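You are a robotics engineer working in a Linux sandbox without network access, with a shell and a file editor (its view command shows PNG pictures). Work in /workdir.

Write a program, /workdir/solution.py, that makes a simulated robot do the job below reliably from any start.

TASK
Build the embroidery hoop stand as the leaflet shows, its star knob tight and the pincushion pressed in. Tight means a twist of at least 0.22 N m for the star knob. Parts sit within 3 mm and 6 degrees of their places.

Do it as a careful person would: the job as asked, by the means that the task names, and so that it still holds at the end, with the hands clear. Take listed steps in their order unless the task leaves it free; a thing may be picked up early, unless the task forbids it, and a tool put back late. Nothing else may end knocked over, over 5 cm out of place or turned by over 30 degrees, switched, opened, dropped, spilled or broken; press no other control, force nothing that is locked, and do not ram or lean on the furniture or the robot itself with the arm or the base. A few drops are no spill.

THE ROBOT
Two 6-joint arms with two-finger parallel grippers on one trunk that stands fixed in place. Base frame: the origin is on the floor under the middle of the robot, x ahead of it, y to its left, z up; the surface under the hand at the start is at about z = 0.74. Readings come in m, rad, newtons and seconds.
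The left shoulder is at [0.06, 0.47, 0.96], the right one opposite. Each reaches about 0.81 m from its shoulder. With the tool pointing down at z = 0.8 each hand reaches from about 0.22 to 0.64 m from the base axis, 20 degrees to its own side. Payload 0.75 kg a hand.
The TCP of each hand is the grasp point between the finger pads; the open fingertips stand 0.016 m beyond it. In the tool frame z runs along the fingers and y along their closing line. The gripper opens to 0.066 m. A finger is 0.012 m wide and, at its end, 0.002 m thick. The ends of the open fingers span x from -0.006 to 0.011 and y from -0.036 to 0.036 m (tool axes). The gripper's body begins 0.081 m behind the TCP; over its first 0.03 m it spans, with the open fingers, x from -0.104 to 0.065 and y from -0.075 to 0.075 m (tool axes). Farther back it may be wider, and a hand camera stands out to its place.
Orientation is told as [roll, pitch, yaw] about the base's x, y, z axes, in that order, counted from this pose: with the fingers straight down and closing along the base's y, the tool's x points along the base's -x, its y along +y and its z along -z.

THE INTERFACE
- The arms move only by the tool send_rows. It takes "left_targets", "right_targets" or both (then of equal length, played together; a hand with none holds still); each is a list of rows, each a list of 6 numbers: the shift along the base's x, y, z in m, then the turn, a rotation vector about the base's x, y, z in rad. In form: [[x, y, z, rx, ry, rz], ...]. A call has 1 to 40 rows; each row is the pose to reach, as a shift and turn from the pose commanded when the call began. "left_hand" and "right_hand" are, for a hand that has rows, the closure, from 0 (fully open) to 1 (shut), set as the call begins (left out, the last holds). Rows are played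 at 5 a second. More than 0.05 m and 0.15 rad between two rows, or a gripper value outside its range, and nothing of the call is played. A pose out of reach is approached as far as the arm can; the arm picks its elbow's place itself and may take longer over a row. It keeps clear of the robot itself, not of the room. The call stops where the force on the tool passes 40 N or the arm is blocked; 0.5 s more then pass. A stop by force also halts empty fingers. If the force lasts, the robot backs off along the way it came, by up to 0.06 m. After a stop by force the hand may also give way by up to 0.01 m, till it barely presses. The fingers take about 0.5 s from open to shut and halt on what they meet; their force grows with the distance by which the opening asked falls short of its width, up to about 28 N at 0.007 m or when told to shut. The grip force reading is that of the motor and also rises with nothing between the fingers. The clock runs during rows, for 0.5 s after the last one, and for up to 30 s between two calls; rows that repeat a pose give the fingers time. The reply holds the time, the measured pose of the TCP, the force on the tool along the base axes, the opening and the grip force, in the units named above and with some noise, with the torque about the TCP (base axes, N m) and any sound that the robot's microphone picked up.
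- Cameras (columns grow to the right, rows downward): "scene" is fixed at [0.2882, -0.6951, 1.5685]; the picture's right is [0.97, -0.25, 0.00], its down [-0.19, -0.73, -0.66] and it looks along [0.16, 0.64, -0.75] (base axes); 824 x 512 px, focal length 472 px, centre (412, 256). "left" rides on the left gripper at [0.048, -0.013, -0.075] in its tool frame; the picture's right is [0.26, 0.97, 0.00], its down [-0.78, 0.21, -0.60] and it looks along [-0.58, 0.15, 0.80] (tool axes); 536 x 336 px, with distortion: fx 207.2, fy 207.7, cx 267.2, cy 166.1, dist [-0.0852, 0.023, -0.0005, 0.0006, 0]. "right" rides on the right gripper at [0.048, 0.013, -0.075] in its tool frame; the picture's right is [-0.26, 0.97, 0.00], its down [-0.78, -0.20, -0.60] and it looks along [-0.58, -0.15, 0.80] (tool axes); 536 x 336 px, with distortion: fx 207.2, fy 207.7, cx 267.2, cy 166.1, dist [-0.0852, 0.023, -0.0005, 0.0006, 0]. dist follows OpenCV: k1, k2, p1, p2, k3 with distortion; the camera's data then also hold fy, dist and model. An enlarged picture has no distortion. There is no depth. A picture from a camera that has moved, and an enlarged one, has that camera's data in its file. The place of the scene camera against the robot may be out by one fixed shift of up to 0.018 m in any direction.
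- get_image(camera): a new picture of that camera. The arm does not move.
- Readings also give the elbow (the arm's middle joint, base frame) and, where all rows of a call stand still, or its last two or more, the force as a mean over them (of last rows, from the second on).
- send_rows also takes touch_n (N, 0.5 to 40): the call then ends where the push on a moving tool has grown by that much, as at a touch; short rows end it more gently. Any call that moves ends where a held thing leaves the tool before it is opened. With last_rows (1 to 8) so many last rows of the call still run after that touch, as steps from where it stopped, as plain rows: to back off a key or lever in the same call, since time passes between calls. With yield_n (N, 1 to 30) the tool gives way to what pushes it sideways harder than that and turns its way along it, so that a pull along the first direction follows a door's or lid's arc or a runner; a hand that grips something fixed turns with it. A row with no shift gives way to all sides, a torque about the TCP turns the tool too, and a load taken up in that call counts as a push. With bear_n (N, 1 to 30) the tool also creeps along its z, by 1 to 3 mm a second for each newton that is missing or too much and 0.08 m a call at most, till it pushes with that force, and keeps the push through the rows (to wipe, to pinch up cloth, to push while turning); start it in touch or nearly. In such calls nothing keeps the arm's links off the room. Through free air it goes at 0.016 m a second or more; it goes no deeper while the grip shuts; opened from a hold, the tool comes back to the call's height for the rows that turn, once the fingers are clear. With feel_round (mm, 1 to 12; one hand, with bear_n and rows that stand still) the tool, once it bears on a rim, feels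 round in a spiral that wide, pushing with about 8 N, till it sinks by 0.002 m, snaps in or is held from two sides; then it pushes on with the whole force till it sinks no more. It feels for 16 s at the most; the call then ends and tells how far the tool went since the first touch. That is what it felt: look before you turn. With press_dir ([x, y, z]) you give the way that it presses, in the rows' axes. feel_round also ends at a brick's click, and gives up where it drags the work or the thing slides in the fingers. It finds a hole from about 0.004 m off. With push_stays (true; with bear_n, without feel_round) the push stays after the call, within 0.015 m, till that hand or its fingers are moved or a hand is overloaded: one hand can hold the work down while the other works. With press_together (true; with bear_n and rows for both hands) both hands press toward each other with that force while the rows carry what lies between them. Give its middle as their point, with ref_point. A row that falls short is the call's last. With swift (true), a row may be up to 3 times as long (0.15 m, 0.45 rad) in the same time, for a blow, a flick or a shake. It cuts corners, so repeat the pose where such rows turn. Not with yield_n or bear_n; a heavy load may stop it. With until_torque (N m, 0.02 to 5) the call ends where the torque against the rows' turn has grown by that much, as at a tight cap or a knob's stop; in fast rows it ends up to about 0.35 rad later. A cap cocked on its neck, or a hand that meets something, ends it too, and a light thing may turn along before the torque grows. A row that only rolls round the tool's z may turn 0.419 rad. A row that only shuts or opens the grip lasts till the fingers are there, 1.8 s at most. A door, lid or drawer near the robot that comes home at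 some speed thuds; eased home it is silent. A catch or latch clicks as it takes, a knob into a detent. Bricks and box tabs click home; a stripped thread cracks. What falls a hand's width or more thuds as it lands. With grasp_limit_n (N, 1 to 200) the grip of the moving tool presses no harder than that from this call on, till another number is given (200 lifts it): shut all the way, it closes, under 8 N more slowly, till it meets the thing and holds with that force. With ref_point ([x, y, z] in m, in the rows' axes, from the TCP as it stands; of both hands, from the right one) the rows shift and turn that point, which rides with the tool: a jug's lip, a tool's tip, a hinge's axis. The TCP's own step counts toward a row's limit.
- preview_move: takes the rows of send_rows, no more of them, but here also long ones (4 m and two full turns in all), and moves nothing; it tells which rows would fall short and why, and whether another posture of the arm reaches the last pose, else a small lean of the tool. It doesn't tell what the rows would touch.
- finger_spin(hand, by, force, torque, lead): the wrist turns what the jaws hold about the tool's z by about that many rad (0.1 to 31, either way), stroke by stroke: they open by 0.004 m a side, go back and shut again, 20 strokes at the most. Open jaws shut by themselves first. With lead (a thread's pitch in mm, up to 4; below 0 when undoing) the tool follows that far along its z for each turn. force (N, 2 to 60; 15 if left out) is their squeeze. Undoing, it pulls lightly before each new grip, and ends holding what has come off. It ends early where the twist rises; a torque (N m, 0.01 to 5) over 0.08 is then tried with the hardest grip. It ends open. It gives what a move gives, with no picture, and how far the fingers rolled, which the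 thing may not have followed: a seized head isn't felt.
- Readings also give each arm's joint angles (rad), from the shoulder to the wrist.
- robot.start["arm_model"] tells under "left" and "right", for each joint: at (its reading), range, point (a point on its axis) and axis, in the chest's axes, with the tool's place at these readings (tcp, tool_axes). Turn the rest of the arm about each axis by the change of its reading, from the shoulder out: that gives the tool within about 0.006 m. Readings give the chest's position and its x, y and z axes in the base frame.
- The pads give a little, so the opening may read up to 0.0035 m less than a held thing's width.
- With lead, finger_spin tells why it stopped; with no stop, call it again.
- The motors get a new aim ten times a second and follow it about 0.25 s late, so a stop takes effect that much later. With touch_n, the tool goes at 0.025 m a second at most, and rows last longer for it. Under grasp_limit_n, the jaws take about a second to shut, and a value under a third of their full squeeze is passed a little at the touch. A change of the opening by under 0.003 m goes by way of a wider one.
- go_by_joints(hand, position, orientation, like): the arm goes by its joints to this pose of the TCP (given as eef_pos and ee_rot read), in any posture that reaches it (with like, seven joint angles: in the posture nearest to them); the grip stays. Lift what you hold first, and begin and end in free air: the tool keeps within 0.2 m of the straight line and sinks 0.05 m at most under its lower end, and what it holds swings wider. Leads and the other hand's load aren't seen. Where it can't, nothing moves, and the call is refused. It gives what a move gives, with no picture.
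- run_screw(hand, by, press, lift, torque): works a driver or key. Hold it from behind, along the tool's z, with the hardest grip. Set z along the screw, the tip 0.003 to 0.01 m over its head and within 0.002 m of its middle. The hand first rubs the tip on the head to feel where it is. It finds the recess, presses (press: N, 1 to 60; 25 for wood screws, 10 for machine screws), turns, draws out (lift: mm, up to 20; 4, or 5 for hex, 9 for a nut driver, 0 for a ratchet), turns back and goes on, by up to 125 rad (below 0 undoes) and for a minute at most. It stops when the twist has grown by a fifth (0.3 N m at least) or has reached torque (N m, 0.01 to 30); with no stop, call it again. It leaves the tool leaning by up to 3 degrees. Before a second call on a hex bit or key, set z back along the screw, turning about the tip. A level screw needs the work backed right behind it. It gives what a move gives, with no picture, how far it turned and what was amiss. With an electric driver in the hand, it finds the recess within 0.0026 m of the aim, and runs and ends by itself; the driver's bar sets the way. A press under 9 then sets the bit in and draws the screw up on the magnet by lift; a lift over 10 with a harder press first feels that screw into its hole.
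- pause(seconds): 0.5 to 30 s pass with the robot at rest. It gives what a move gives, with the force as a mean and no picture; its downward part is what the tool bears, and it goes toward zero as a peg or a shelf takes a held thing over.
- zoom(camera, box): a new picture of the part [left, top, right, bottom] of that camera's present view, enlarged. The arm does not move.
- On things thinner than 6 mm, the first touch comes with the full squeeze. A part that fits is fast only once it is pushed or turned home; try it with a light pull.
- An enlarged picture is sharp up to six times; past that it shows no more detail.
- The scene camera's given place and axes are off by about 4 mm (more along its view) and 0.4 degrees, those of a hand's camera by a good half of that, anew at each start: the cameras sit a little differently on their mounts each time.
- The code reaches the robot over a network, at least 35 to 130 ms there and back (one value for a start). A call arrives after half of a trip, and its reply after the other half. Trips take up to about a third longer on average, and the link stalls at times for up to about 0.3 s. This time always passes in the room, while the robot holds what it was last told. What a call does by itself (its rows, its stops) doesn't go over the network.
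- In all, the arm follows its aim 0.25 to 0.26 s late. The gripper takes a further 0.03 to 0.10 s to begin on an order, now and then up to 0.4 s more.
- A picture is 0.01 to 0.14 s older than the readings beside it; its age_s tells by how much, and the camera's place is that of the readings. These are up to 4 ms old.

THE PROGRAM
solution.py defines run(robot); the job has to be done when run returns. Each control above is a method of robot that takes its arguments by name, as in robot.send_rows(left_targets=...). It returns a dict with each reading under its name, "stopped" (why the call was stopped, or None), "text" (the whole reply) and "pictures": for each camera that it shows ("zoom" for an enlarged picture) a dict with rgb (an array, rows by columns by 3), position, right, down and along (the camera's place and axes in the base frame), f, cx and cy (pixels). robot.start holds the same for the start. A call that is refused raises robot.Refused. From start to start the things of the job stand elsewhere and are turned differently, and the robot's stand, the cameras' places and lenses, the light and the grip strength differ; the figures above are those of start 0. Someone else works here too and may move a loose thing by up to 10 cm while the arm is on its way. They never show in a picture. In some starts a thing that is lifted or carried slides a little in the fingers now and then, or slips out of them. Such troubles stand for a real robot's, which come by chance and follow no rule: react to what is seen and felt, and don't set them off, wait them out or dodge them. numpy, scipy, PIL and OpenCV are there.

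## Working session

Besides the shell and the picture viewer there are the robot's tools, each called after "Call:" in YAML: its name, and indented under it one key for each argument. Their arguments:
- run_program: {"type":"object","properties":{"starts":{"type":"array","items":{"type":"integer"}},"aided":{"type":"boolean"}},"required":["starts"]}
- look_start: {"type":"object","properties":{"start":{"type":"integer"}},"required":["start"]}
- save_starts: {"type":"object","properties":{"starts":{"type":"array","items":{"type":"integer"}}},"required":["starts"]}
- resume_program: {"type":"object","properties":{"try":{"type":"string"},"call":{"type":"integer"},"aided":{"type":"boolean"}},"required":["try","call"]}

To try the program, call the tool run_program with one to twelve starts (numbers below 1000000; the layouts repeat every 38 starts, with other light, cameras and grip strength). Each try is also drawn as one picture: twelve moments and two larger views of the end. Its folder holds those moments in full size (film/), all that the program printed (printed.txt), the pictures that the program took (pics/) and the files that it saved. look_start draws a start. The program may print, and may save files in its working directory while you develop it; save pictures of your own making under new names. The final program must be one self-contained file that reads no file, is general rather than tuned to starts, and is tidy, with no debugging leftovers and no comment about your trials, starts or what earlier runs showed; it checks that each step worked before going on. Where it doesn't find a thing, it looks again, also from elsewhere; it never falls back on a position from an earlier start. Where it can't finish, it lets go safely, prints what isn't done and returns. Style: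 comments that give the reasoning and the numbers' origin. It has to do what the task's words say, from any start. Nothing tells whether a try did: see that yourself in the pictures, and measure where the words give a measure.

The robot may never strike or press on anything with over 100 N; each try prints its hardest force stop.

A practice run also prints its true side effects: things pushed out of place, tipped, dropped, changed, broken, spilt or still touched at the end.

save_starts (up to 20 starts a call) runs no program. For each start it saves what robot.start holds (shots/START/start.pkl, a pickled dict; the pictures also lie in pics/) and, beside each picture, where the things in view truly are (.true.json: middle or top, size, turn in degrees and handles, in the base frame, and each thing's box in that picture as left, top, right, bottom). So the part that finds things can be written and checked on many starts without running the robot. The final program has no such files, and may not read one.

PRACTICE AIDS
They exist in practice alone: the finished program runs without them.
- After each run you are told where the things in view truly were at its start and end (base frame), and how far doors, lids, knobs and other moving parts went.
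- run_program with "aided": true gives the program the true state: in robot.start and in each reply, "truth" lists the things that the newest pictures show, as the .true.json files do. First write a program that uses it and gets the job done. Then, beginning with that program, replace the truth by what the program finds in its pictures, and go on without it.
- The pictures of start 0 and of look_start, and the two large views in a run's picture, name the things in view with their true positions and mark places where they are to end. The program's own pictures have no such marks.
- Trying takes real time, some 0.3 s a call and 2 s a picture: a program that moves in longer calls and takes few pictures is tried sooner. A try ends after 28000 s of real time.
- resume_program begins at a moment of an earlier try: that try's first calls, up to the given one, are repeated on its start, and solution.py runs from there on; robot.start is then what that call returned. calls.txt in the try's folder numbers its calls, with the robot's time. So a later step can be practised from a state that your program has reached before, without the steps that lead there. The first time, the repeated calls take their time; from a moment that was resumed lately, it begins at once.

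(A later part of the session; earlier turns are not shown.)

```bash
cd /workdir; sed -n 14,118p src/j_work.py
```

```text
    def find_lobes(self, part, views):
        """If the part is the knob, turn it to where its five lobes are seen."""
        before = part.local

        def share(local):
            part.local = local
            return Fit(views, [part], {part: spread(1, 0.3, 2)}, self.blockers, (2.5, 1.2, 0.8)).support(part)[0]

        if part.name == "knob":
            part.local = max((before @ upright(0, yaw * DEG) for yaw in range(0, 72, 8)), key=share)

    def glance(self, hand, part):
        """Look at a part, and at what carries it, with the hand that is about to take it."""
        root = part.chain()[-1]
        family, before, radius = self.family(root), root.local, root.shape.radius
        points = np.vstack([root.points, part.points])
        view = self.snap(hand.camera, root.centre + (points - root.centre) * (1 + 12 * MM / radius))
        sigma = 3 * MM / radius / DEG
        doubt = spread(2, 0.2, sigma, 0.3) if tilt_of(root.T) < 1 * DEG else spread(2, sigma / 2)
        search([view], family, root, doubt * 1.5, self.blockers)
        if part is not root:
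            self.find_lobes(part, [view])
        fit = Fit([view], family, {hand: hand.uncertainty(hand.q), root: doubt}, self.blockers, (2.5, 1.2, 0.6), {root: before})
        #D show(fit, [view], ''); log('   glance', part.name, np.array(fit.support(*family) + fit.support(part)) * [100, 1, 100, 1], 'drift', twist_between(hand.truly(hand.q, hand.errors), hand.T) / spread(1, 1), 'moved', twist_between(before, root.local) / spread(1, 1))
        # Two things that bear each other out need not be as plain as one alone.
        for body, seen in ((root, family), (part, [part])):
            if fit.support(*seen)[0] < body.plain * (1 if part is root else 0.7):
                root.local = before
                raise Moved(body)
        hand.believe()

    def hover(self, hand, part, tool, openings):
        """Bring the fingers to just short of this pose at the part, as far open as there is room for.

        Gives the pose as corrected by a last look.
        """
        self.subject = part
        hold, out = inverse(part.T) @ tool, way_out(tool)
        clear = (part.points @ out).max() - carry(tool, TIPS) @ out + 12 * MM
        self.travel(hand, hand.raised(shifted(tool, out * clear), 15 * MM), **hand.jaws(OPEN))
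        self.glance(hand, part)
        tool = nearest_alike(part, part.T, tool @ inverse(hold)) @ hold
        room = np.array([self.clearance(tool[None], gripper_skin(round(width / MM) + 3), self.standing(part))[0]
                         for width in openings])
        opening = openings[room > min(room.max() - 0.1 * MM, 0)].max()
        hand.line(shifted(tool, out * clear), **hand.jaws(opening))
        hand.line(shifted(tool, out * 5 * MM))
        return tool

    def pinch(self, part, move):
        """Shut the jaws on the part. Gives the tool pose that was aimed at."""
        hand, width = move.hand, move.grip.width
        tool = self.hover(hand, part, move.pick, width + np.array([10, 14, 18, 22]) * MM)
        beyond, slack = 0, min(1.2 * MM + 0.05 * np.ptp(part.points[:, 2]), 4 * MM)
        for _ in range(3):
            hand.approach(tool, TIPS, beyond)
            miss = twist_between(tool, hand.T)
            #D log('   at grip', miss / spread(1, 1), 'open %.0f' % (hand.width / MM))
            if length(miss[:2]) < 2 * MM and abs(miss[2]) < slack:
                break
            beyond = np.clip(beyond + 0.5 * miss[2], 0, 3 * MM)
        self.shut(part, move, tool)
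        return tool

    def shut(self, part, move, tool):
        hand, width = move.hand, move.grip.width
        self.fumbles.append(tool)
        if length((hand.T - tool)[:3, 3]) > 5 * MM:
            raise Trouble(f"the fingers do not get round the {part.name}")
        hand.set_jaws(0)
        #D log('   gripped %.1f of %.1f' % (hand.width / MM, width / MM), twist_between(tool, hand.T) / spread(1, 1), 't', hand.reply['time_s'])
        if not -(3.5 * MM + 0.1 * width) < hand.width - width < 3 * MM:  # the pads give
            raise Trouble(f"the jaws shut to {hand.width / MM:.0f} mm on the {part.name}")
        self.fumbles.pop()

    def pick(self, part, move):
        self.hold(part, move, self.pinch(part, move))
        move.hand.rise(25 * MM, 6 * MM)

    def hold(self, part, move, tool):
        """Let the part ride in the hand that has shut on it at about this tool pose."""
        hand, meant = move.hand, inverse(tool) @ part.T
        hand.held, hand.grip = part, move.grip
        part.attach(hand)
        part.local = shifted(part.local, (meant - part.local)[1, 3] * EY)  # the jaws centre it

    def face(self, taker, part):
        """Find a hand against the part in the other one. Against the black gripper that can fail: then the joints must do."""
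        before, giver = taker.local, part.parent
        views = [self.snap(hand.camera, part.centre + 1.8 * (part.points - part.centre)) for hand in (giver, taker)]
        self.single_out(part, views[:1])
        seen, doubt = [part] + giver.tips + taker.tips, 1.5 * taker.uncertainty(taker.q)
        search(views, seen, taker, doubt, self.blockers, (6, 3, 3, 1.5, 0.8))
        fit = Fit(views, seen, {taker: doubt, part: spread(1.5, 2)}, self.blockers, (2.5, 1.2, 0.6))
        #D show(fit, views, ''); log('   face', fit.support(*seen, view=views[1]), fit.support(part), twist_between(before, taker.T) / spread(1, 1), doubt / spread(1, 1))
        if fit.support(*seen, view=views[1])[0] < 0.35:
            taker.local = before
        taker.believe()

    def turn_over(self, part):
        """Lift a part that lies on its head, and pass it from hand to hand."""
        giving, taking = self.plan_turnover(part)
        giver, taker = giving.hand, taking.hand
        #D log('== turn over', part.name, giver.name, giving.cost, 'call', self.robot.calls, 't', self.robot.t)
        self.pick(part, giving)
```

```bash
cd /workdir; cat src/i_plan.py
```

```text
# ---------------------------------------------------------------- choosing hands, grips and places

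class Grip:
    """A way to hold a part: hold is the tool's pose in the part's frame."""

    def __init__(self, at, bearing, width, tilt, cost=0.0):
        """at (mm) is where the fingers pinch and how low their tips go."""
        R = tool_pose(0, bearing * DEG, tilt * DEG)[:3, :3]
        z, x0, x1, _, _ = FINGER[0]
        lowest = min(R[2] @ (x0, 0, z), R[2] @ (x1, 0, z))
        self.hold = pose(R, (at - np.r_[R[:2] @ ((x0 + x1) / 2, 0, z - 3), lowest]) * MM)
        self.width = width * MM
        self.cost = cost + (tilt / 30) ** 2  # leaning fingers bear on less of the part


def grips(name, sites, tilts=(*range(-80, 81, 10), -55, -45, 45, 55)):
    """The grips at sites (place, bearing, width, cost) in which the open gripper clears the part itself."""
    found = [Grip(np.array(at), bearing, width, tilt, cost) for at, bearing, width, cost in sites for tilt in tilts]
    return [grip for grip in found
            if SHAPES[name].distance(carry(grip.hold, gripper_skin(round(grip.width / MM) + 10)[:, :3])).min() > 0]


def rim_sites(radius, angles, height, width):
    return [(radius * heading(a * DEG) + height * EZ, a + side, width, 0) for a in angles for side in (90, -90)]


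# Beside the notch, where an arm is whole; farther out or less deep only if need be.
ARM_SITES = [((x, 0, z), bearing, 32, (x > 30) + (z > 2)) for x in (28, 42) for z in (2, 7) for bearing in (0, 180)]
GRIPS = {name: grips(name, *how) for name, how in {
    "base": [[((*POST, 30), a, 18 if a % 180 else 12, 0) for a in range(0, 360, 90)]],
    "spool": [[((0, 0, 18), 0, 25.5, 0)]],
    "pincushion": [[((0, 0, 16), 0, 39.5, 0)]],
    "column": [[((0, 0, 16), 0, 41.6, 0)]],
    "dark arm": [ARM_SITES],
    "pale arm": [ARM_SITES],
    "washer": [[((0, 0, 1.2), 0, 27.2, 0)]],
    "knob": [[((0, 0, 6.5), 0, 37, 0)]],
    "leg": [[((0, 0, 45), 0, 14, 0)]],
    "inner hoop": [rim_sites(72.5, (25, 45, 65), 5, 7), range(-40, 41, 10)],
    "outer hoop": [rim_sites(79.9, range(-60, 241, 15), 6, 6.2), range(-40, 41, 10)],
}.items()}
# The one grip in which the wrist can spin the knob: upright, and on its axis.
SPINNING = Grip(np.array([0, 0, 6]), 0, 37, 0)
SPINNING.hold[:2, 3] = 0
# How many turns about its axis leave a part as it was; the others count as round.
FOLDS = {"base": 1, "dark arm": 2, "pale arm": 2, "inner hoop": 4, "outer hoop": 1}
REGRIP_COST = 4.0  # as much as leaning the fingers by 60 degrees
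ELBOW_ROOM = {"board": 8, "dark arm": 25, "pale arm": 25}  # mm beside the base; fingers get at the others with 14
STROKE = 2.75  # rad each way, within the wrist's roll
BACK_OFF = pose(at=-0.06 * EZ)  # takes one hand's fingers clear of the other's
UPRIGHT_REACH = 0.565  # from the shoulder: upper arm and forearm, less room for corrections

Carry = collections.namedtuple("Carry", "cost hand grip pick put seat")


class Seat(Body):
    """Where a part is to go (mm).

    gates are the heights above that at which it meets a tip or a rim. short is
    the height at which the fingers have to let go, and slack how high it may
    come to rest.
    """

    span = 0  # how far from the part's axis its gates lie, if one can catch without the others

    def __init__(self, on, at, gates=(), yaw=0.0, short=0, slack=2):
        super().__init__("seat", local=upright(np.multiply(at, MM), yaw), parent=on)
        self.gates, self.short, self.slack = np.multiply(gates, MM), short * MM, slack * MM
        self.headroom = max(self.gates, default=0) - self.short + 10 * MM


def alike(part, T):
    """The poses that cannot be told from T."""
    n = FOLDS.get(part.name, 24)
    return np.array([T @ upright(0, 2 * np.pi * k / n) for k in range(n)])


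def nearest_alike(part, T, near):
    step = 2 * np.pi / FOLDS.get(part.name, 1e6)
    M = T[:3, :3].T @ near[:3, :3]
    return T @ upright(0, step * round(np.arctan2(M[1, 0] - M[0, 1], M[0, 0] + M[1, 1]) / step))


def overturned(part):
    return part.parent is None and STEEPEST.get(part.name) == 180 and tilt_of(part.T) > 80 * DEG


def flip(part):
    """What turns the part end over end."""
    return pose(turn(EX * np.pi), 2 * part.shape.centre[2] * EZ)


def way_out(tools):
    """The direction nearest to upward in which open fingers slide off a part."""
    closing = tools[..., :3, 1]
    return unit(EZ - closing * closing[..., 2:])


def gaps(shape, poses, other):
    """The distance of the shape, at each of a stack of poses, from another body."""
    relative, small, large = inverse(other.T) @ poses, shape, other.shape
    if small.radius > large.radius:
        relative, small, large = np.linalg.inv(relative), large, small
    return large.distance(carry(relative, small.few).reshape(-1, 3)).reshape(-1, len(small.few)).min(1)


class Planner(Finder):
    """Works out which hand takes a thing, how, and by way of which places."""

    def __init__(self, robot):
        super().__init__(robot)
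        self.fumbles = []  # tool poses at which a grip has failed

    def rate(self, hand, tools, width, obstacles):
        """The cost of going to each of the tool poses with the jaws this far open, and away again."""
        out, skin = way_out(tools), gripper_skin(round(width / MM))
        cost = hand.strain(tools) + 0.5 * hand.strain(shifted(tools, 15 * MM * out)) \
            + np.where(np.abs(tools[:, 2, 1]) < 0.55, 6 * tools[:, 2, 1] ** 2, np.inf)
        for fumble in self.fumbles:  # rather try 20 degrees or 25 mm from there
            cost += 1.5 * np.exp(-(((tools - fumble) * [2, 2, 2, 40]) ** 2).sum((1, 2)))
        for lift in (0, 0.02, 0.05, 0.09):
            live = np.flatnonzero(cost < np.inf)
            if not len(live) or not obstacles:
                break
            above = hand.raised(shifted(tools[live], min(lift, 0.05) * out[live]), max(lift - 0.05, 0))
            room = self.clearance(above, skin, obstacles)
            cost[live] += np.where(room > 0, 0.5 * np.exp(-np.abs(room) / (4 * MM)), np.inf)
            if lift == 0:  # better where the jaws can also open wide
                cost[live] += self.clearance(above, gripper_skin(round(width / MM) + 12), obstacles) < 0
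        return cost

    def options(self, part, seat=None, roughly=False):
        """For each hand and grip, the cost and the best tool pose with the part on the seat, or where it is.

        Roughly, only the arms' reach is looked at.
        """
        T, headroom = (shifted(seat.T, seat.short * EZ), seat.headroom) if seat else (part.T, 0)
        kit, obstacles = GRIPS[part.name], [] if roughly else self.standing(part)
        tools = alike(part, T)[None] @ np.array([grip.hold for grip in kit])[:, None]
        flat = tools.reshape(-1, 4, 4)
        cost = np.array([self.rate(hand, flat, kit[-1].width + 10 * MM, obstacles) + 0.5 * hand.strain(shifted(flat, headroom * EZ))
                         for hand in self.hands]).reshape(2, len(kit), -1)
        if seat is None and part.parent in self.hands:
            cost[:] = np.inf
            cost[self.hands.index(part.parent), kit.index(part.parent.grip)] = 0
        return cost.min(2), tools[np.arange(len(kit)), cost.argmin(2)]

    def pickings(self, part):
        """The options for taking a part; one with like ends that lies on its side can be stood on either."""

        def cost(local):
            part.local = local
            return (self.options(part)[0] + [grip.cost for grip in GRIPS[part.name]]).min()

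        if part.name in ("spool", "column", "washer", "leg") and part.parent is None and tilt_of(part.T) > 55 * DEG:
            part.local = min(part.local, part.local @ flip(part), key=cost)
        return self.options(part)

    def best_carry(self, part, source, target, seat):
        """The best hand and grip that two sets of options share."""
        kit = GRIPS[part.name]
        cost = source[0] + target[0] + [grip.cost for grip in kit]
        h, g = np.unravel_index(cost.argmin(), cost.shape)
        return Carry(cost[h, g], self.hands[h], kit[g], source[1][h, g], target[1][h, g], seat)

    def on_table(self, P):
        """How far points lie within the part of the table that is known to be there and clear."""
        known = np.vstack([board.points for board in self.all("board")])
        x, y = P[..., 0], P[..., 1]
        return np.min([x - self.brink[0] - self.brink[1] * y, known[:, 0].max() - x,
                       y - known[:, 1].min() + 0.05, known[:, 1].max() + 0.05 - y], 0)

    def rests(self, part, avoid=()):
        """Free places where the part can be set down: a leg needs a hole, the others level ground."""
        others = self.standing(part) + list(avoid)
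        if part.name == "leg":
            seats = [Seat(on, at, [TENONS["leg"]]) for on, at in self.holes]
            return [seat for seat in seats if all(length(leg.T[:3, 3] - seat.T[:3, 3]) > 10 * MM for leg in self.all("leg"))]
        places = grid(np.linspace(0.25, 0.62, 24), np.linspace(-0.55, 0.55, 68), [TABLE_Z] * (3 if part.name in FOLDS else 1))
        yaws = np.random.default_rng(0).integers(8, size=len(places)) * 45 * DEG + yaw_of(self.all("board")[0].T)
        spots = np.array(list(map(upright, places, yaws)))
        core = carry(spots, part.shape.few * [0.75, 0.75, 0] + 10 * MM * EZ)  # the rest may overhang
        free = self.on_table(core).min(1) > 10 * MM
        for body in sorted(others, key=lambda body: body.name not in SLABS):
            upon = (body.distance(core.reshape(-1, 3)).reshape(len(spots), -1).max(1) < -5 * MM) \
                & (body.name in SLABS and body not in avoid)
            spots[upon, 2, 3] += SLABS.get(body.name, 0) * MM
            free &= upon | (gaps(part.shape, spots, body) > (ELBOW_ROOM.get(part.name, 14) + 5 if body in avoid else 14) * MM)
        return [Seat(None, T[:3, 3] / MM, yaw=yaw_of(T)) for T in spots[free]]

    def cheapest(self, rests, move_to, best):
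        """The best of the moves to the rests, looking closely only at those that are roughly good."""
        for move in sorted((move_to(rest, True) for rest in rests), key=lambda move: move.cost)[:150]:
            if move.cost + 0.5 < best.cost:
                best = min(best, move_to(move.seat, False), key=lambda move: move.cost)
        return best

    def plan(self, part, seat, regrip_cost=REGRIP_COST):
        """The first carry of the cheapest way to the seat, if need be by way of a resting place."""
        source, target = self.pickings(part), self.options(part, seat)
        direct = self.best_carry(part, source, target, seat)

        def by_way_of(rest, roughly):
            between = self.options(part, rest, roughly)
            first = self.best_carry(part, source, between, rest)
            return first._replace(cost=first.cost + regrip_cost + self.best_carry(part, between, target, seat).cost)

        if direct.cost <= regrip_cost + source[0].min() + target[0].min():
            return direct
        return self.cheapest(self.rests(part), by_way_of, direct)

    def plan_aside(self, part, avoid):
        """The carry to a resting place clear of the bodies to avoid, and near the middle, where both hands reach."""
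        source = self.pickings(part)

        def aside(rest, roughly):
            move = self.best_carry(part, source, self.options(part, rest, roughly), rest)
            return move._replace(cost=move.cost + 10 * abs(rest.T[1, 3]))

        move = self.cheapest(self.rests(part, avoid), aside, Carry(np.inf, *[None] * 5))
        stuck = move.cost == np.inf and part.parent in self.hands  # from wherever it is put, it can be taken anew
        return self.plan_aside(part, ()) if stuck and avoid else move

    def plan_slide(self, base, for_spinning):
        """The base's way to where its post is within reach, and the parts that lie in that way.

        The knob can only be spun by a hand that stands upright over the post.
        Beyond that, the less either hand has to lean its fingers, the better.
        """
        moves = grid(np.arange(-0.2, 0.011, 0.01), np.arange(-0.1, 0.101, 0.005), [0], [0], [0], np.arange(-28, 29, 14) * DEG)
        post = base.T @ pose(at=np.r_[POST, 0] * MM)
        reach = np.array([length((post[:3, 3] + moves[:, :3] - hand.root)[:, :2]) for hand in self.hands])
        cost = for_spinning * 1000 * np.maximum(reach - UPRIGHT_REACH, 0).min(0) \
            + 200 * (np.maximum(reach - 0.54, 0) ** 2).sum(0) + length(moves * [10, 10, 0, 0, 0, 3]) + (length(moves) > MM)
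        ways = np.array([[nudged(post, k * move) for move in moves] for k in (0.35, 0.7, 1)]) @ inverse(post) @ base.T
        cost[self.on_table(carry(ways[-1], base.shape.few)).min(1) < min(self.on_table(base.points).min() - MM, 5 * MM)] = np.inf
        crowded = {}
        for body in self.standing(base):
            wanted = min(ELBOW_ROOM.get(body.name, 14) * MM, gaps(base.shape, base.T[None], body)[0] - MM)
            crowded[body] = np.min([gaps(base.shape, stage, body) for stage in ways], 0) < wanted
            cost[crowded[body]] += REGRIP_COST if body.name in GRIPS else np.inf
        best = cost.argmin()
        #D log('slide', moves[best], 'cost %.1f' % cost[best], 'reach', reach[:, best], [b.name for b in crowded if crowded[b][best]])
        return [Body("base", base.shape, T) for T in (base.T, *ways[:, best])], [body for body in crowded if crowded[body][best]]

    def plan_spin(self, knob):
        """The upright grip on the knob, with the wrist wound back for a stroke."""
        tools = alike(knob, upright(knob.T[:3, 3])) @ SPINNING.hold
        hand = min(self.hands, key=lambda hand: hand.strain(tools).min())
        tool = tools[np.abs(hand.joints_for(tools)[:, 5] + STROKE).argmin()]
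        return Carry(hand.strain(tools).min(), hand, SPINNING, tool, tool, None)

    def plan_hold(self, handle, motion=np.eye(4)):
        """How to hold the base by its post, or by a part on it, all through a motion."""
        kit = GRIPS[handle.name]
        tools = (alike(handle, handle.T)[:, None] @ np.array([grip.hold for grip in kit])).reshape(-1, 4, 4)
        cost = np.array([self.rate(hand, tools, kit[-1].width + 10 * MM, self.standing(handle)) + hand.strain(motion @ tools)
                         for hand in self.hands]) + np.resize([grip.cost for grip in kit], len(tools))
        h, i = np.unravel_index(cost.argmin(), cost.shape)
        return Carry(cost[h, i], self.hands[h], kit[i % len(kit)], tools[i], motion @ tools[i], None)

    def plan_turnover(self, part):
        """The carries of one hand that lifts an overturned part by its foot, and of the other that takes it by its top."""
        kit = GRIPS[part.name]
        inverted, straight = Seat(part, 0), min(kit, key=lambda grip: grip.cost)
        inverted.local = flip(part)
        costs, picks = self.options(part, inverted)
        # The second hand takes an arm at its other end, and a round part across the first hand's jaws.
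        facing = inverse(straight.hold) @ upright(0, np.pi if part.name in FOLDS else np.pi / 2) @ flip(part)
        best = Carry(np.inf, *[None] * 5), None
        for h, (giver, taker) in enumerate((self.hands, self.hands[::-1])):
            places = grid([0.34, 0.42], [1.04, 1.12, 1.2], range(30, 121, 30), (60, 75, 90), range(0, 360, 45))
            takes = np.array([tool_pose((x, 0, z), np.sign(giver.shoulder[1]) * bearing * DEG, tilt * DEG) @ upright(0, roll * DEG)
                              for x, z, bearing, tilt, roll in places])
            taking = taker.strain(takes) + taker.strain(takes @ BACK_OFF)
            for g in np.flatnonzero(costs[h] < np.inf):
                offers = takes @ facing @ kit[g].hold
                cost = costs[h, g] + kit[g].cost + taking + giver.strain(offers) + giver.strain(offers @ BACK_OFF)
                i = cost.argmin()
                if cost[i] < best[0].cost:
                    best = Carry(cost[i], giver, kit[g], picks[h, g], offers[i], None), Carry(0, taker, straight, takes[i], None, None)
        if best[1] is None:
            raise Lost(f"no hand gets at the overturned {part.name}")
        return best

    def hemmed_in(self, part):
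        """Round parts can be taken from any side, but a cross arm may lie too close along a board."""
        return part.name.endswith("arm") and self.options(part)[0].min() > 4

    def plan_shove(self, arm):
        """The hand, the tool pose and the shift that draw a cross arm into the open, by shut fingertips in its slot."""
        shifts, others = grid(*[np.arange(-0.05, 0.051, 0.0025)] * 2, [0]), self.standing(arm)
        spots = shifted(upright((*arm.centre[:2], TABLE_Z), yaw_of(arm.T)), shifts)
        room = np.min([gaps(arm.shape, spots, body) for body in others] + [self.on_table(spots[:, :3, 3])], 0)
        goal = spots[np.argmax(np.minimum(room, 22 * MM) - 0.1 * length(shifts))]
        depth = (8 if arm.name == "pale arm" else 2) * MM  # 5 to 6 mm into the slot
        start, end = carry(arm.T, (depth + 4 * MM) * EZ) - 4 * MM * EZ, carry(goal, depth * EZ)
        along = yaw_of(arm.T) / DEG + 90 * (arm.name == "pale arm")  # the tips only fit along the slot's long side
        pokes = [Grip(0, along + side + skew, 0, tilt, abs(skew) / 20)
                 for side in (0, 180) for skew in (-25, 0, 25) for tilt in (-30, -15, 0, 15, 30, 45)]
        holds = np.array([poke.hold for poke in pokes])
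        cost = np.array([sum(self.rate(hand, shifted(holds, at), 0, others) for at in (start, end)) for hand in self.hands]) \
            + [2 * poke.cost for poke in pokes]
        if cost.min() == np.inf:
            raise Lost(f"no hand gets at the {arm.name}")
        h, i = np.unravel_index(cost.argmin(), cost.shape)
        return self.hands[h], shifted(holds[i], start), end - start
```

```bash
cd /workdir; cat src/h_find.py
```

```text
# ---------------------------------------------------------------- finding things

AREA = grid(np.linspace(0.22, 0.76, 12), np.linspace(-0.6, 0.6, 25), [TABLE_Z + 0.02])  # what the hands can reach
# The kit, the easiest to find first.
KIT = ["board", "board", "base", "outer hoop", "inner hoop", "pincushion", "spool", "dark arm", "knob", "column",
       "leg", "leg", "leg", "leg", "pale arm", "washer"]
# Views of the work area for each hand: x, y towards its own side, bearing towards the
# middle, tilt, distance. They work every joint, so that the arm's errors can be told apart.
SURVEY = [(0.39, 0.27, -25, -30, 0.32), (0.49, 0.06, -85, -15, 0.28), (0.36, 0.12, -15, 15, 0.30),
          (0.32, 0.17, 10, 10, 0.31), (0.31, 0.21, 45, 15, 0.34), (0.52, 0.04, 40, 20, 0.33),
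          (0.45, 0.42, 100, 0, 0.31), (0.48, 0.48, 100, 5, 0.30)]
# A guess's merit: chance agreement stays under the first, a thing in plain view gets over the second.
DOUBTFUL, SURE = 0.42, 0.64


class Finder(Cell):
    """Finds the kit on the table, and finds things again that have moved."""

    def __init__(self, robot):
        super().__init__(robot)
        self.casts, self.brink, self.holes = {}, None, []

    def tiles(self):
        """The work area in enlarged pictures from the fixed camera, at about 1.6 pixels a millimetre."""
        lens = self.robot.start["pictures"]["scene"]
        whole = View(lens, self.scene)
        uv, depth = whole.project(AREA)
        uv = uv[whole.holds(uv)]
        span = whole.size / np.clip(1600 * np.median(depth) / lens["f"], 1, 6)
        low, high = np.maximum(uv.min(0) - 8, 0), np.minimum(uv.max(0) + 8, whole.size) - span
        counts = np.ceil(np.maximum(high - low, 0) / (0.95 * span)).astype(int) + 1
        views = []
        for corner in grid(*map(np.linspace, low, high, counts)).clip(0, whole.size - span):
            if ((uv > corner) & (uv < corner + span)).all(1).any():
                box = [int(v) for v in (*corner, *(corner + span))]
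                views.append(View(self.robot.zoom(camera="scene", box=box)["pictures"]["zoom"], self.scene))
        return views

    def sighting(self, hand, T):
        self.travel(hand, T, **hand.jaws(OPEN))
        return self.snap(hand.camera), hand.q

    def survey(self, hand):
        """Views of the work area by one hand, each with the joints' readings."""
        side = np.sign(hand.shoulder[1])
        tools = [hand.viewing(np.array([x, side * y, TABLE_Z]), -side * bearing * DEG, tilt * DEG, distance)
                 for x, y, bearing, tilt, distance in SURVEY]
        sightings = [self.sighting(hand, tool) for tool in tools]
        self.retire(hand)
        self.seat_camera(hand, [view for view, _ in sightings])
        for view, q in sightings:
            hand.stand_at(q)
            self.keep(view)
        hand.note(hand.reply)
        return sightings

    def seat_camera(self, hand, views):
        """Find how the hand's camera sits on its mount, from the fingertips in its pictures."""
        search(views[:3], hand.tips, hand.camera, spread(2.5, 0.2), hand.pieces, (2, 1, 0.5))
        fit = Fit(views, hand.tips, {hand.camera: spread(2.5, 0.1)}, hand.pieces, (1.5, 0.8, 0.5), {hand.camera: hand.told_mount})
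        #D log('mount', twist_between(hand.told_mount, hand.camera.local) / spread(1, 1), np.array(fit.support(*hand.tips)))

    def orient(self, hand, view, q, least=0.45, surprise=6.0):
        """Find where a kept picture was taken from by the known things in it, and learn the arm's errors from that."""
        marks, stance, doubt = self.standing(), view.camera.parent, hand.uncertainty(q)
        stance.local = expected = hand.truly(q, hand.errors)
        search([view], marks, stance, doubt, marks, (12, 6, 6, 3, 3, 1.5))
        fit = Fit([view], marks, {stance: 3 * doubt}, marks)
        share, visible = fit.support(*marks)
        #D log('   orient', hand.name, '%.2f %d' % (share, visible), twist_between(expected, stance.T) / spread(1, 1), doubt / spread(1, 1))
        good = share > least and visible > 40 and (np.abs(twist_between(expected, stance.T)) < surprise * doubt).all()
        if good:
            hand.learn(q, stance.T, fit.covariance(stance))
        return good

    def calibrate(self, hand, sightings):
        """Learn an arm's errors from its survey. Gives the views that agree on them."""

        def agreeing(first):
            """Clear matches are taken first; what they teach narrows the search in the other pictures."""
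            hand.errors, hand.doubt, views = np.zeros(22), np.eye(22), []
            for least in (0.65, 0.45):
                views += [view for view, q in sightings[first:] + sightings[:first]
                          if view not in views and self.orient(hand, view, q, least, 3.2)]
            return views

        counts = {}
        for first in (0, 3, 6, 1, 4):  # one false match early on misleads the rest: then begin elsewhere
            views = agreeing(first)
            counts[first] = len(views)
            if len(views) >= len(sightings) - 1:
                break
        else:
            views = agreeing(max(counts, key=counts.get))
        #D log('calibrated', hand.name, counts, 'rms', np.sqrt(np.mean([(twist_between(hand.truly(q, hand.errors), v.camera.parent.T) / spread(1, 1)) ** 2 for v, q in sightings if v in views], 0)))
        hand.note(hand.reply)
        return views

    def freedom(self, body, shift=3):
        """The spread of a loose thing's pose: one that lies flat can only slide."""
        yaw = shift * MM / body.shape.radius / DEG
        return lying(shift, yaw) if tilt_of(body.T) < 0.5 * DEG else spread(shift, yaw)

    def settle(self, body):
        """Lay a thing that is within 2.5 mm of lying flat exactly on what is under it, or into its hole."""
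        x, y, z = body.T[:3, 3]
        tenon = TENONS.get(body.name, 0) * MM
        floor = TABLE_Z + max([0] + [SLABS[slab.name] * MM - tenon for slab in self.standing(body)
                                     if slab.name in SLABS and slab.distance([(x, y, TABLE_Z + 8 * MM)])[0] < 0])
        if body.name in SLABS or max(abs(z - floor) - tenon / 4, tilt_of(body.T) * body.shape.radius) < 2.5 * MM:
            body.local = upright((x, y, floor), yaw_of(body.T))

    def examine(self, body, views, evidence, sigma=None):
        """Fit a guess to the eight best views. Gives its merit, from its edges and its paint."""
        worth = [view.holds(view.project(body.points)[0]).mean() * view.f / length(view.eye - body.centre)
                 for view in views]
        views = [views[i] for i in np.argsort(worth)[-8:] if worth[i] > 0]
        doubt = spread(2.5, 2.5 * MM / body.shape.radius / DEG) if sigma is None else sigma
        seen = [body] + [Body(part.name, part.shape, inverse(self.astray[0].T) @ part.T, body) for part in self.astray[1:]]
        blockers = self.things + seen
        search(views, seen, body, self.freedom(body) if sigma is None else sigma, blockers, (4, 2.5, 1.5, 0.8))
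        if body.name in ("inner hoop", "outer hoop", "knob"):
            Fit(views, seen, {body: doubt}, blockers, (2.5, 1.5))
            evidence.spin(body)
        share, visible = Fit(views, seen, {body: doubt}, blockers, (2.5, 1.5, 1, 0.6)).support(*seen)
        paint = evidence.painted(body.shape, body.T[:3, :3], body.T[:3, 3])[0]
        #D log('      guess', body.name, '%.3f %.2f %d paint %.2f' % (getattr(body, 'merit', 0), share, visible, paint), body.centre / MM, 'tilt %.0f' % (tilt_of(body.T) / DEG))
        return share * visible / (visible + 14) * min(paint / 0.2, 1) + 0.2 * paint

    def recognise(self, name, views, evidence, sigma=None, perched=False):
        """The named thing at the best of the evidence's guesses, if the pictures bear it out."""
        guesses = evidence.guesses(name, 6 if name in (*SLABS, "knob") else 3)
        if name not in SLABS:  # the cells tell a small thing's place better than its lean
            at = guesses[0].centre * [1, 1, 0]
            at[2] = evidence.floor[evidence.index(at) // evidence.size[2]]
            guesses.append(Body(name, SHAPES[name], pose(swing(guesses[0].T[:3, 2], EZ) @ guesses[0].T[:3, :3], at)))
        if STEEPEST.get(name) == 180:  # and which way up it is least of all
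            flip = pose(turn(EX * np.pi), 2 * SHAPES[name].sketch[2][0, :32].mean(0) * EZ)
            guesses += [Body(name, body.shape, body.T @ flip) for body in guesses[:2]]
        if perched and name not in SLABS:
            guesses += evidence.guesses(name, 4, perched)
        homes = [board.T @ pose(at=np.array([k * x, k * y, SLABS["board"] - TENONS[name]]) * MM)
                 for board in self.all("board") for k in (1, -1) for x, y in HOMES.get(name, ())]
        guesses += [Body(name, SHAPES[name], T) for T in homes
                    if evidence.painted(SHAPES[name], T[:3, :3], T[:3, 3])[0] > 0.15
                    and all(length(T[:3, 3] - body.T[:3, 3]) > 10 * MM for body in self.things)]
        guesses += [Body(name, body.shape, body.T) for body in self.astray[:1]]
        for body in guesses:
            body.merit = self.examine(body, views, evidence, sigma)
        best = max(guesses, key=lambda body: body.merit)
        return best if best.merit > DOUBTFUL else None

    def adjust(self, views, reaches=(2.5, 1.2, 0.6)):
        """Fit all loose things and all cameras to each other."""
        things = self.standing()
        free = {view.camera.parent or view.camera: spread(3, 0.4) for view in views}
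        free |= {body: self.freedom(body) for body in things if body.parent is None}
        return Fit(views, things, free, things, reaches)

    def find_slabs(self, tiles):
        """The boards and the base, whose known sizes also tell the fixed camera's true height."""
        evidence = Evidence(tiles, self.casts, AREA.min(0), AREA.max(0), cell=5 * MM)
        for name in KIT[:3]:
            body = self.recognise(name, tiles, evidence, spread(10, 0.5, 2))
            if body:
                self.things.append(body)
                sight = body.centre - self.scene.T[:3, 3]
                evidence.explain(Body(name, body.shape, shifted(body.T, sight * (TABLE_Z - body.T[2, 3]) / sight[2])))
        if not self.things:
            raise Lost("the kit is not in the fixed camera's view")
        self.scene.local = shifted(self.scene.T, EZ * np.median([TABLE_Z - body.T[2, 3] for body in self.things]))
        for body in self.things:
            self.settle(body)
        self.adjust(tiles, (6, 3, 1.5, 0.8))

    def gather(self, views, low, high, cell=3 * MM):
        """The evidence of the views for anything that is not yet known."""
        evidence = Evidence(views, self.casts, low, high, cell)
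        for body in self.standing():
            evidence.explain(body)
        return evidence

    def find_parts(self, views):
        evidence = self.gather(views, AREA.min(0), AREA.max(0))
        self.brink = evidence.brink()
        for name in self.missing():
            body = self.recognise(name, views, evidence)
            if body:
                self.settle(body)
                self.things.append(body)
                evidence.explain(body)

    def missing(self):
        return [name for i, name in enumerate(KIT) if KIT[:i].count(name) >= len(self.all(name))]

    def fence(self):
        """Keep the hands off the leaflet's easel, which leans back by 36 degrees just beyond the boards."""
        foot = max(body.points[:, 0].max() for body in self.things if body.name in SLABS) / MM + 25
        corners = [(foot + x, y, z) for x, z in ((0, 0), (195, 270), (400, 0)) for y in (-600, 600)]
        self.no_go = [Body("easel", Shape(50).hull(corners, "black").done(), pose(at=TABLE_Z * EZ))]

    def mark_leg_board(self):
        """The board in which the legs stand also has two pegs, on the same side."""
        feet = np.array([leg.T[:3, 3] for leg in self.all("leg")])
        homes = np.c_[HOMES["leg"], [SLABS["board"] - TENONS["leg"]] * 4] * MM

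        def misfit(board, yaw):
            return np.median(length(carry(board.T @ upright(0, yaw), homes)[:, None] - feet).min(1))

        board, yaw = min(itertools.product(self.all("board"), (0, np.pi)), key=lambda guess: misfit(*guess))
        board.local = board.T @ upright(0, yaw)
        self.things += [Body("peg", SHAPES["peg"], pose(at=np.r_[at, 0] * MM), board) for at in PEGS]
        self.holes = [(board, home / MM) for home in homes]

    def take_stock(self):
        for hand in self.hands:
            self.unblock_scene(hand, AREA)
        tiles = [self.keep(view) for view in self.tiles()]
        self.find_slabs(tiles)
        self.fence()
        surveys = {hand: self.survey(hand) for hand in self.hands}

        def aligned():
            return tiles + [view for hand in self.hands for view in self.calibrate(hand, surveys[hand])]

        # The things tell where the cameras were, and the cameras where the things are: go to and fro.
        views = aligned()
        self.adjust(views)
        self.find_parts(views)
        for _ in range(2):
            self.adjust(views)
            views = aligned()
        #D report(self, views)
        for body in list(self.things):
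            self.settle(body)
            if body.merit < SURE or tilt_of(body.T) > 15 * DEG:
                self.things.remove(body)
                self.things.append(self.locate(body.name, body.centre))
        for name in self.missing():
            self.things.append(self.locate(name))
        self.fence()
        self.mark_leg_board()

    def look_round(self, centre, radius):
        """Views of a part of the table from several sides, by the empty hands and the fixed camera."""
        points = centre + grid([-radius, 0, radius], [-radius, 0, radius], [0])
        views, ways = [], [unit(self.scene.T[:3, 3] - centre)]
        for hand in sorted(self.hands, key=lambda hand: -length(hand.shoulder - centre)):
            tools = np.array([hand.viewing(centre, bearing * DEG, tilt * DEG, np.clip(2 * radius, 0.25, 0.33))
                              for bearing in range(0, 360, 20) for tilt in (-20, 0, 15, 30)])
            cost = hand.strain(tools) + np.where(self.clearance(tools, gripper_skin(66), self.standing()) > 15 * MM, 0, np.inf)
            sides = unit((tools @ hand.camera.local)[:, :3, 3] - centre)
            nearer = length(hand.shoulder - centre) <= length(self.other(hand).shoulder - centre)
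            for _ in range(5 - len(ways) if nearer or self.other(hand).held else 1):
                if hand.held is None and cost.min() < np.inf:
                    best = np.argmin(0.1 * cost + (sides @ np.array(ways).T).max(1))
                    ways.append(sides[best])
                    cost[sides @ sides[best] > 0.98] = np.inf
                    wide, q = self.sighting(hand, tools[best])
                    if self.orient(hand, self.keep(wide), q):
                        views.append(self.keep(self.snap(hand.camera, points)))
                        views[-1].camera = wide.camera
            self.unblock_scene(hand, points)
        return views + [self.keep(self.snap(self.scene, points))]

    def look_for(self, name, place, radius):
        """Look for a thing within the radius, on the table and on whatever stands there."""
        around = np.vstack([body.points for body in self.standing()])
        top = around[length(around[:, :2] - place[:2]) < radius, 2].max(initial=TABLE_Z) + 0.02
        centre = np.r_[place[:2], np.clip(place[2], TABLE_Z + 0.02, top)]
        views = self.look_round(centre, radius)
        #D keep_look(self, name, views, centre, radius, top)
        evidence = self.gather(views, centre - radius, np.r_[centre[:2] + radius, top + 0.02], min(radius / 25, 3 * MM))
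        body = self.recognise(name, views, evidence, perched=True)
        #D log('  look_for', name, centre, radius, len(views), body and (body.centre / MM, body.merit, tilt_of(body.T) / DEG)); show(Fit(views, [body] * bool(body), {}, self.things, (0.6,)), views, '')
        return body

    def locate(self, name, near=None):
        """Look for a thing where it was, then round about (it may be moved by 0.1 m), then all over the table."""
        close, finds = SHAPES[name].radius + 30 * MM, []
        looks = [(place, 0.2) for place in grid([0.36, 0.6], [-0.13, -0.42, 0.15, 0.42], [TABLE_Z])]
        if near is not None:
            looks.sort(key=lambda look: length(look[0] - near))
            looks = [(near, close), (near * [1, 1, 0], close + 0.12)] + looks
        for place, radius in looks:
            body = self.look_for(name, place, radius)
            if body and (radius > close or length(body.centre - place) > 25 * MM):
                body = self.look_for(name, body.centre, close)
            if body is None:
                continue
            # A thing that shows poorly is taken once a wider look has turned up nothing better.
            if body.merit > (DOUBTFUL + SURE) / 2 or any(length(body.centre - find) < 4 * MM for find in finds):
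                self.settle(body)
                return body
            finds.append(body.centre)
        raise Lost(f"the {name} is nowhere to be seen")

    def find_again(self, body):
        self.astray, before = self.family(body), body.centre
        self.things = [other for other in self.things if other not in self.astray]
        try:
            found = self.locate(body.name, before)
        finally:
            self.things, self.astray = self.things + self.astray, []
        carrier, body.parent, body.local = body.parent, None, found.T
        if length(body.centre - before) < 4 * MM:  # it was there all along, and only shows poorly
            body.plain *= 0.85
            body.attach(carrier)
```

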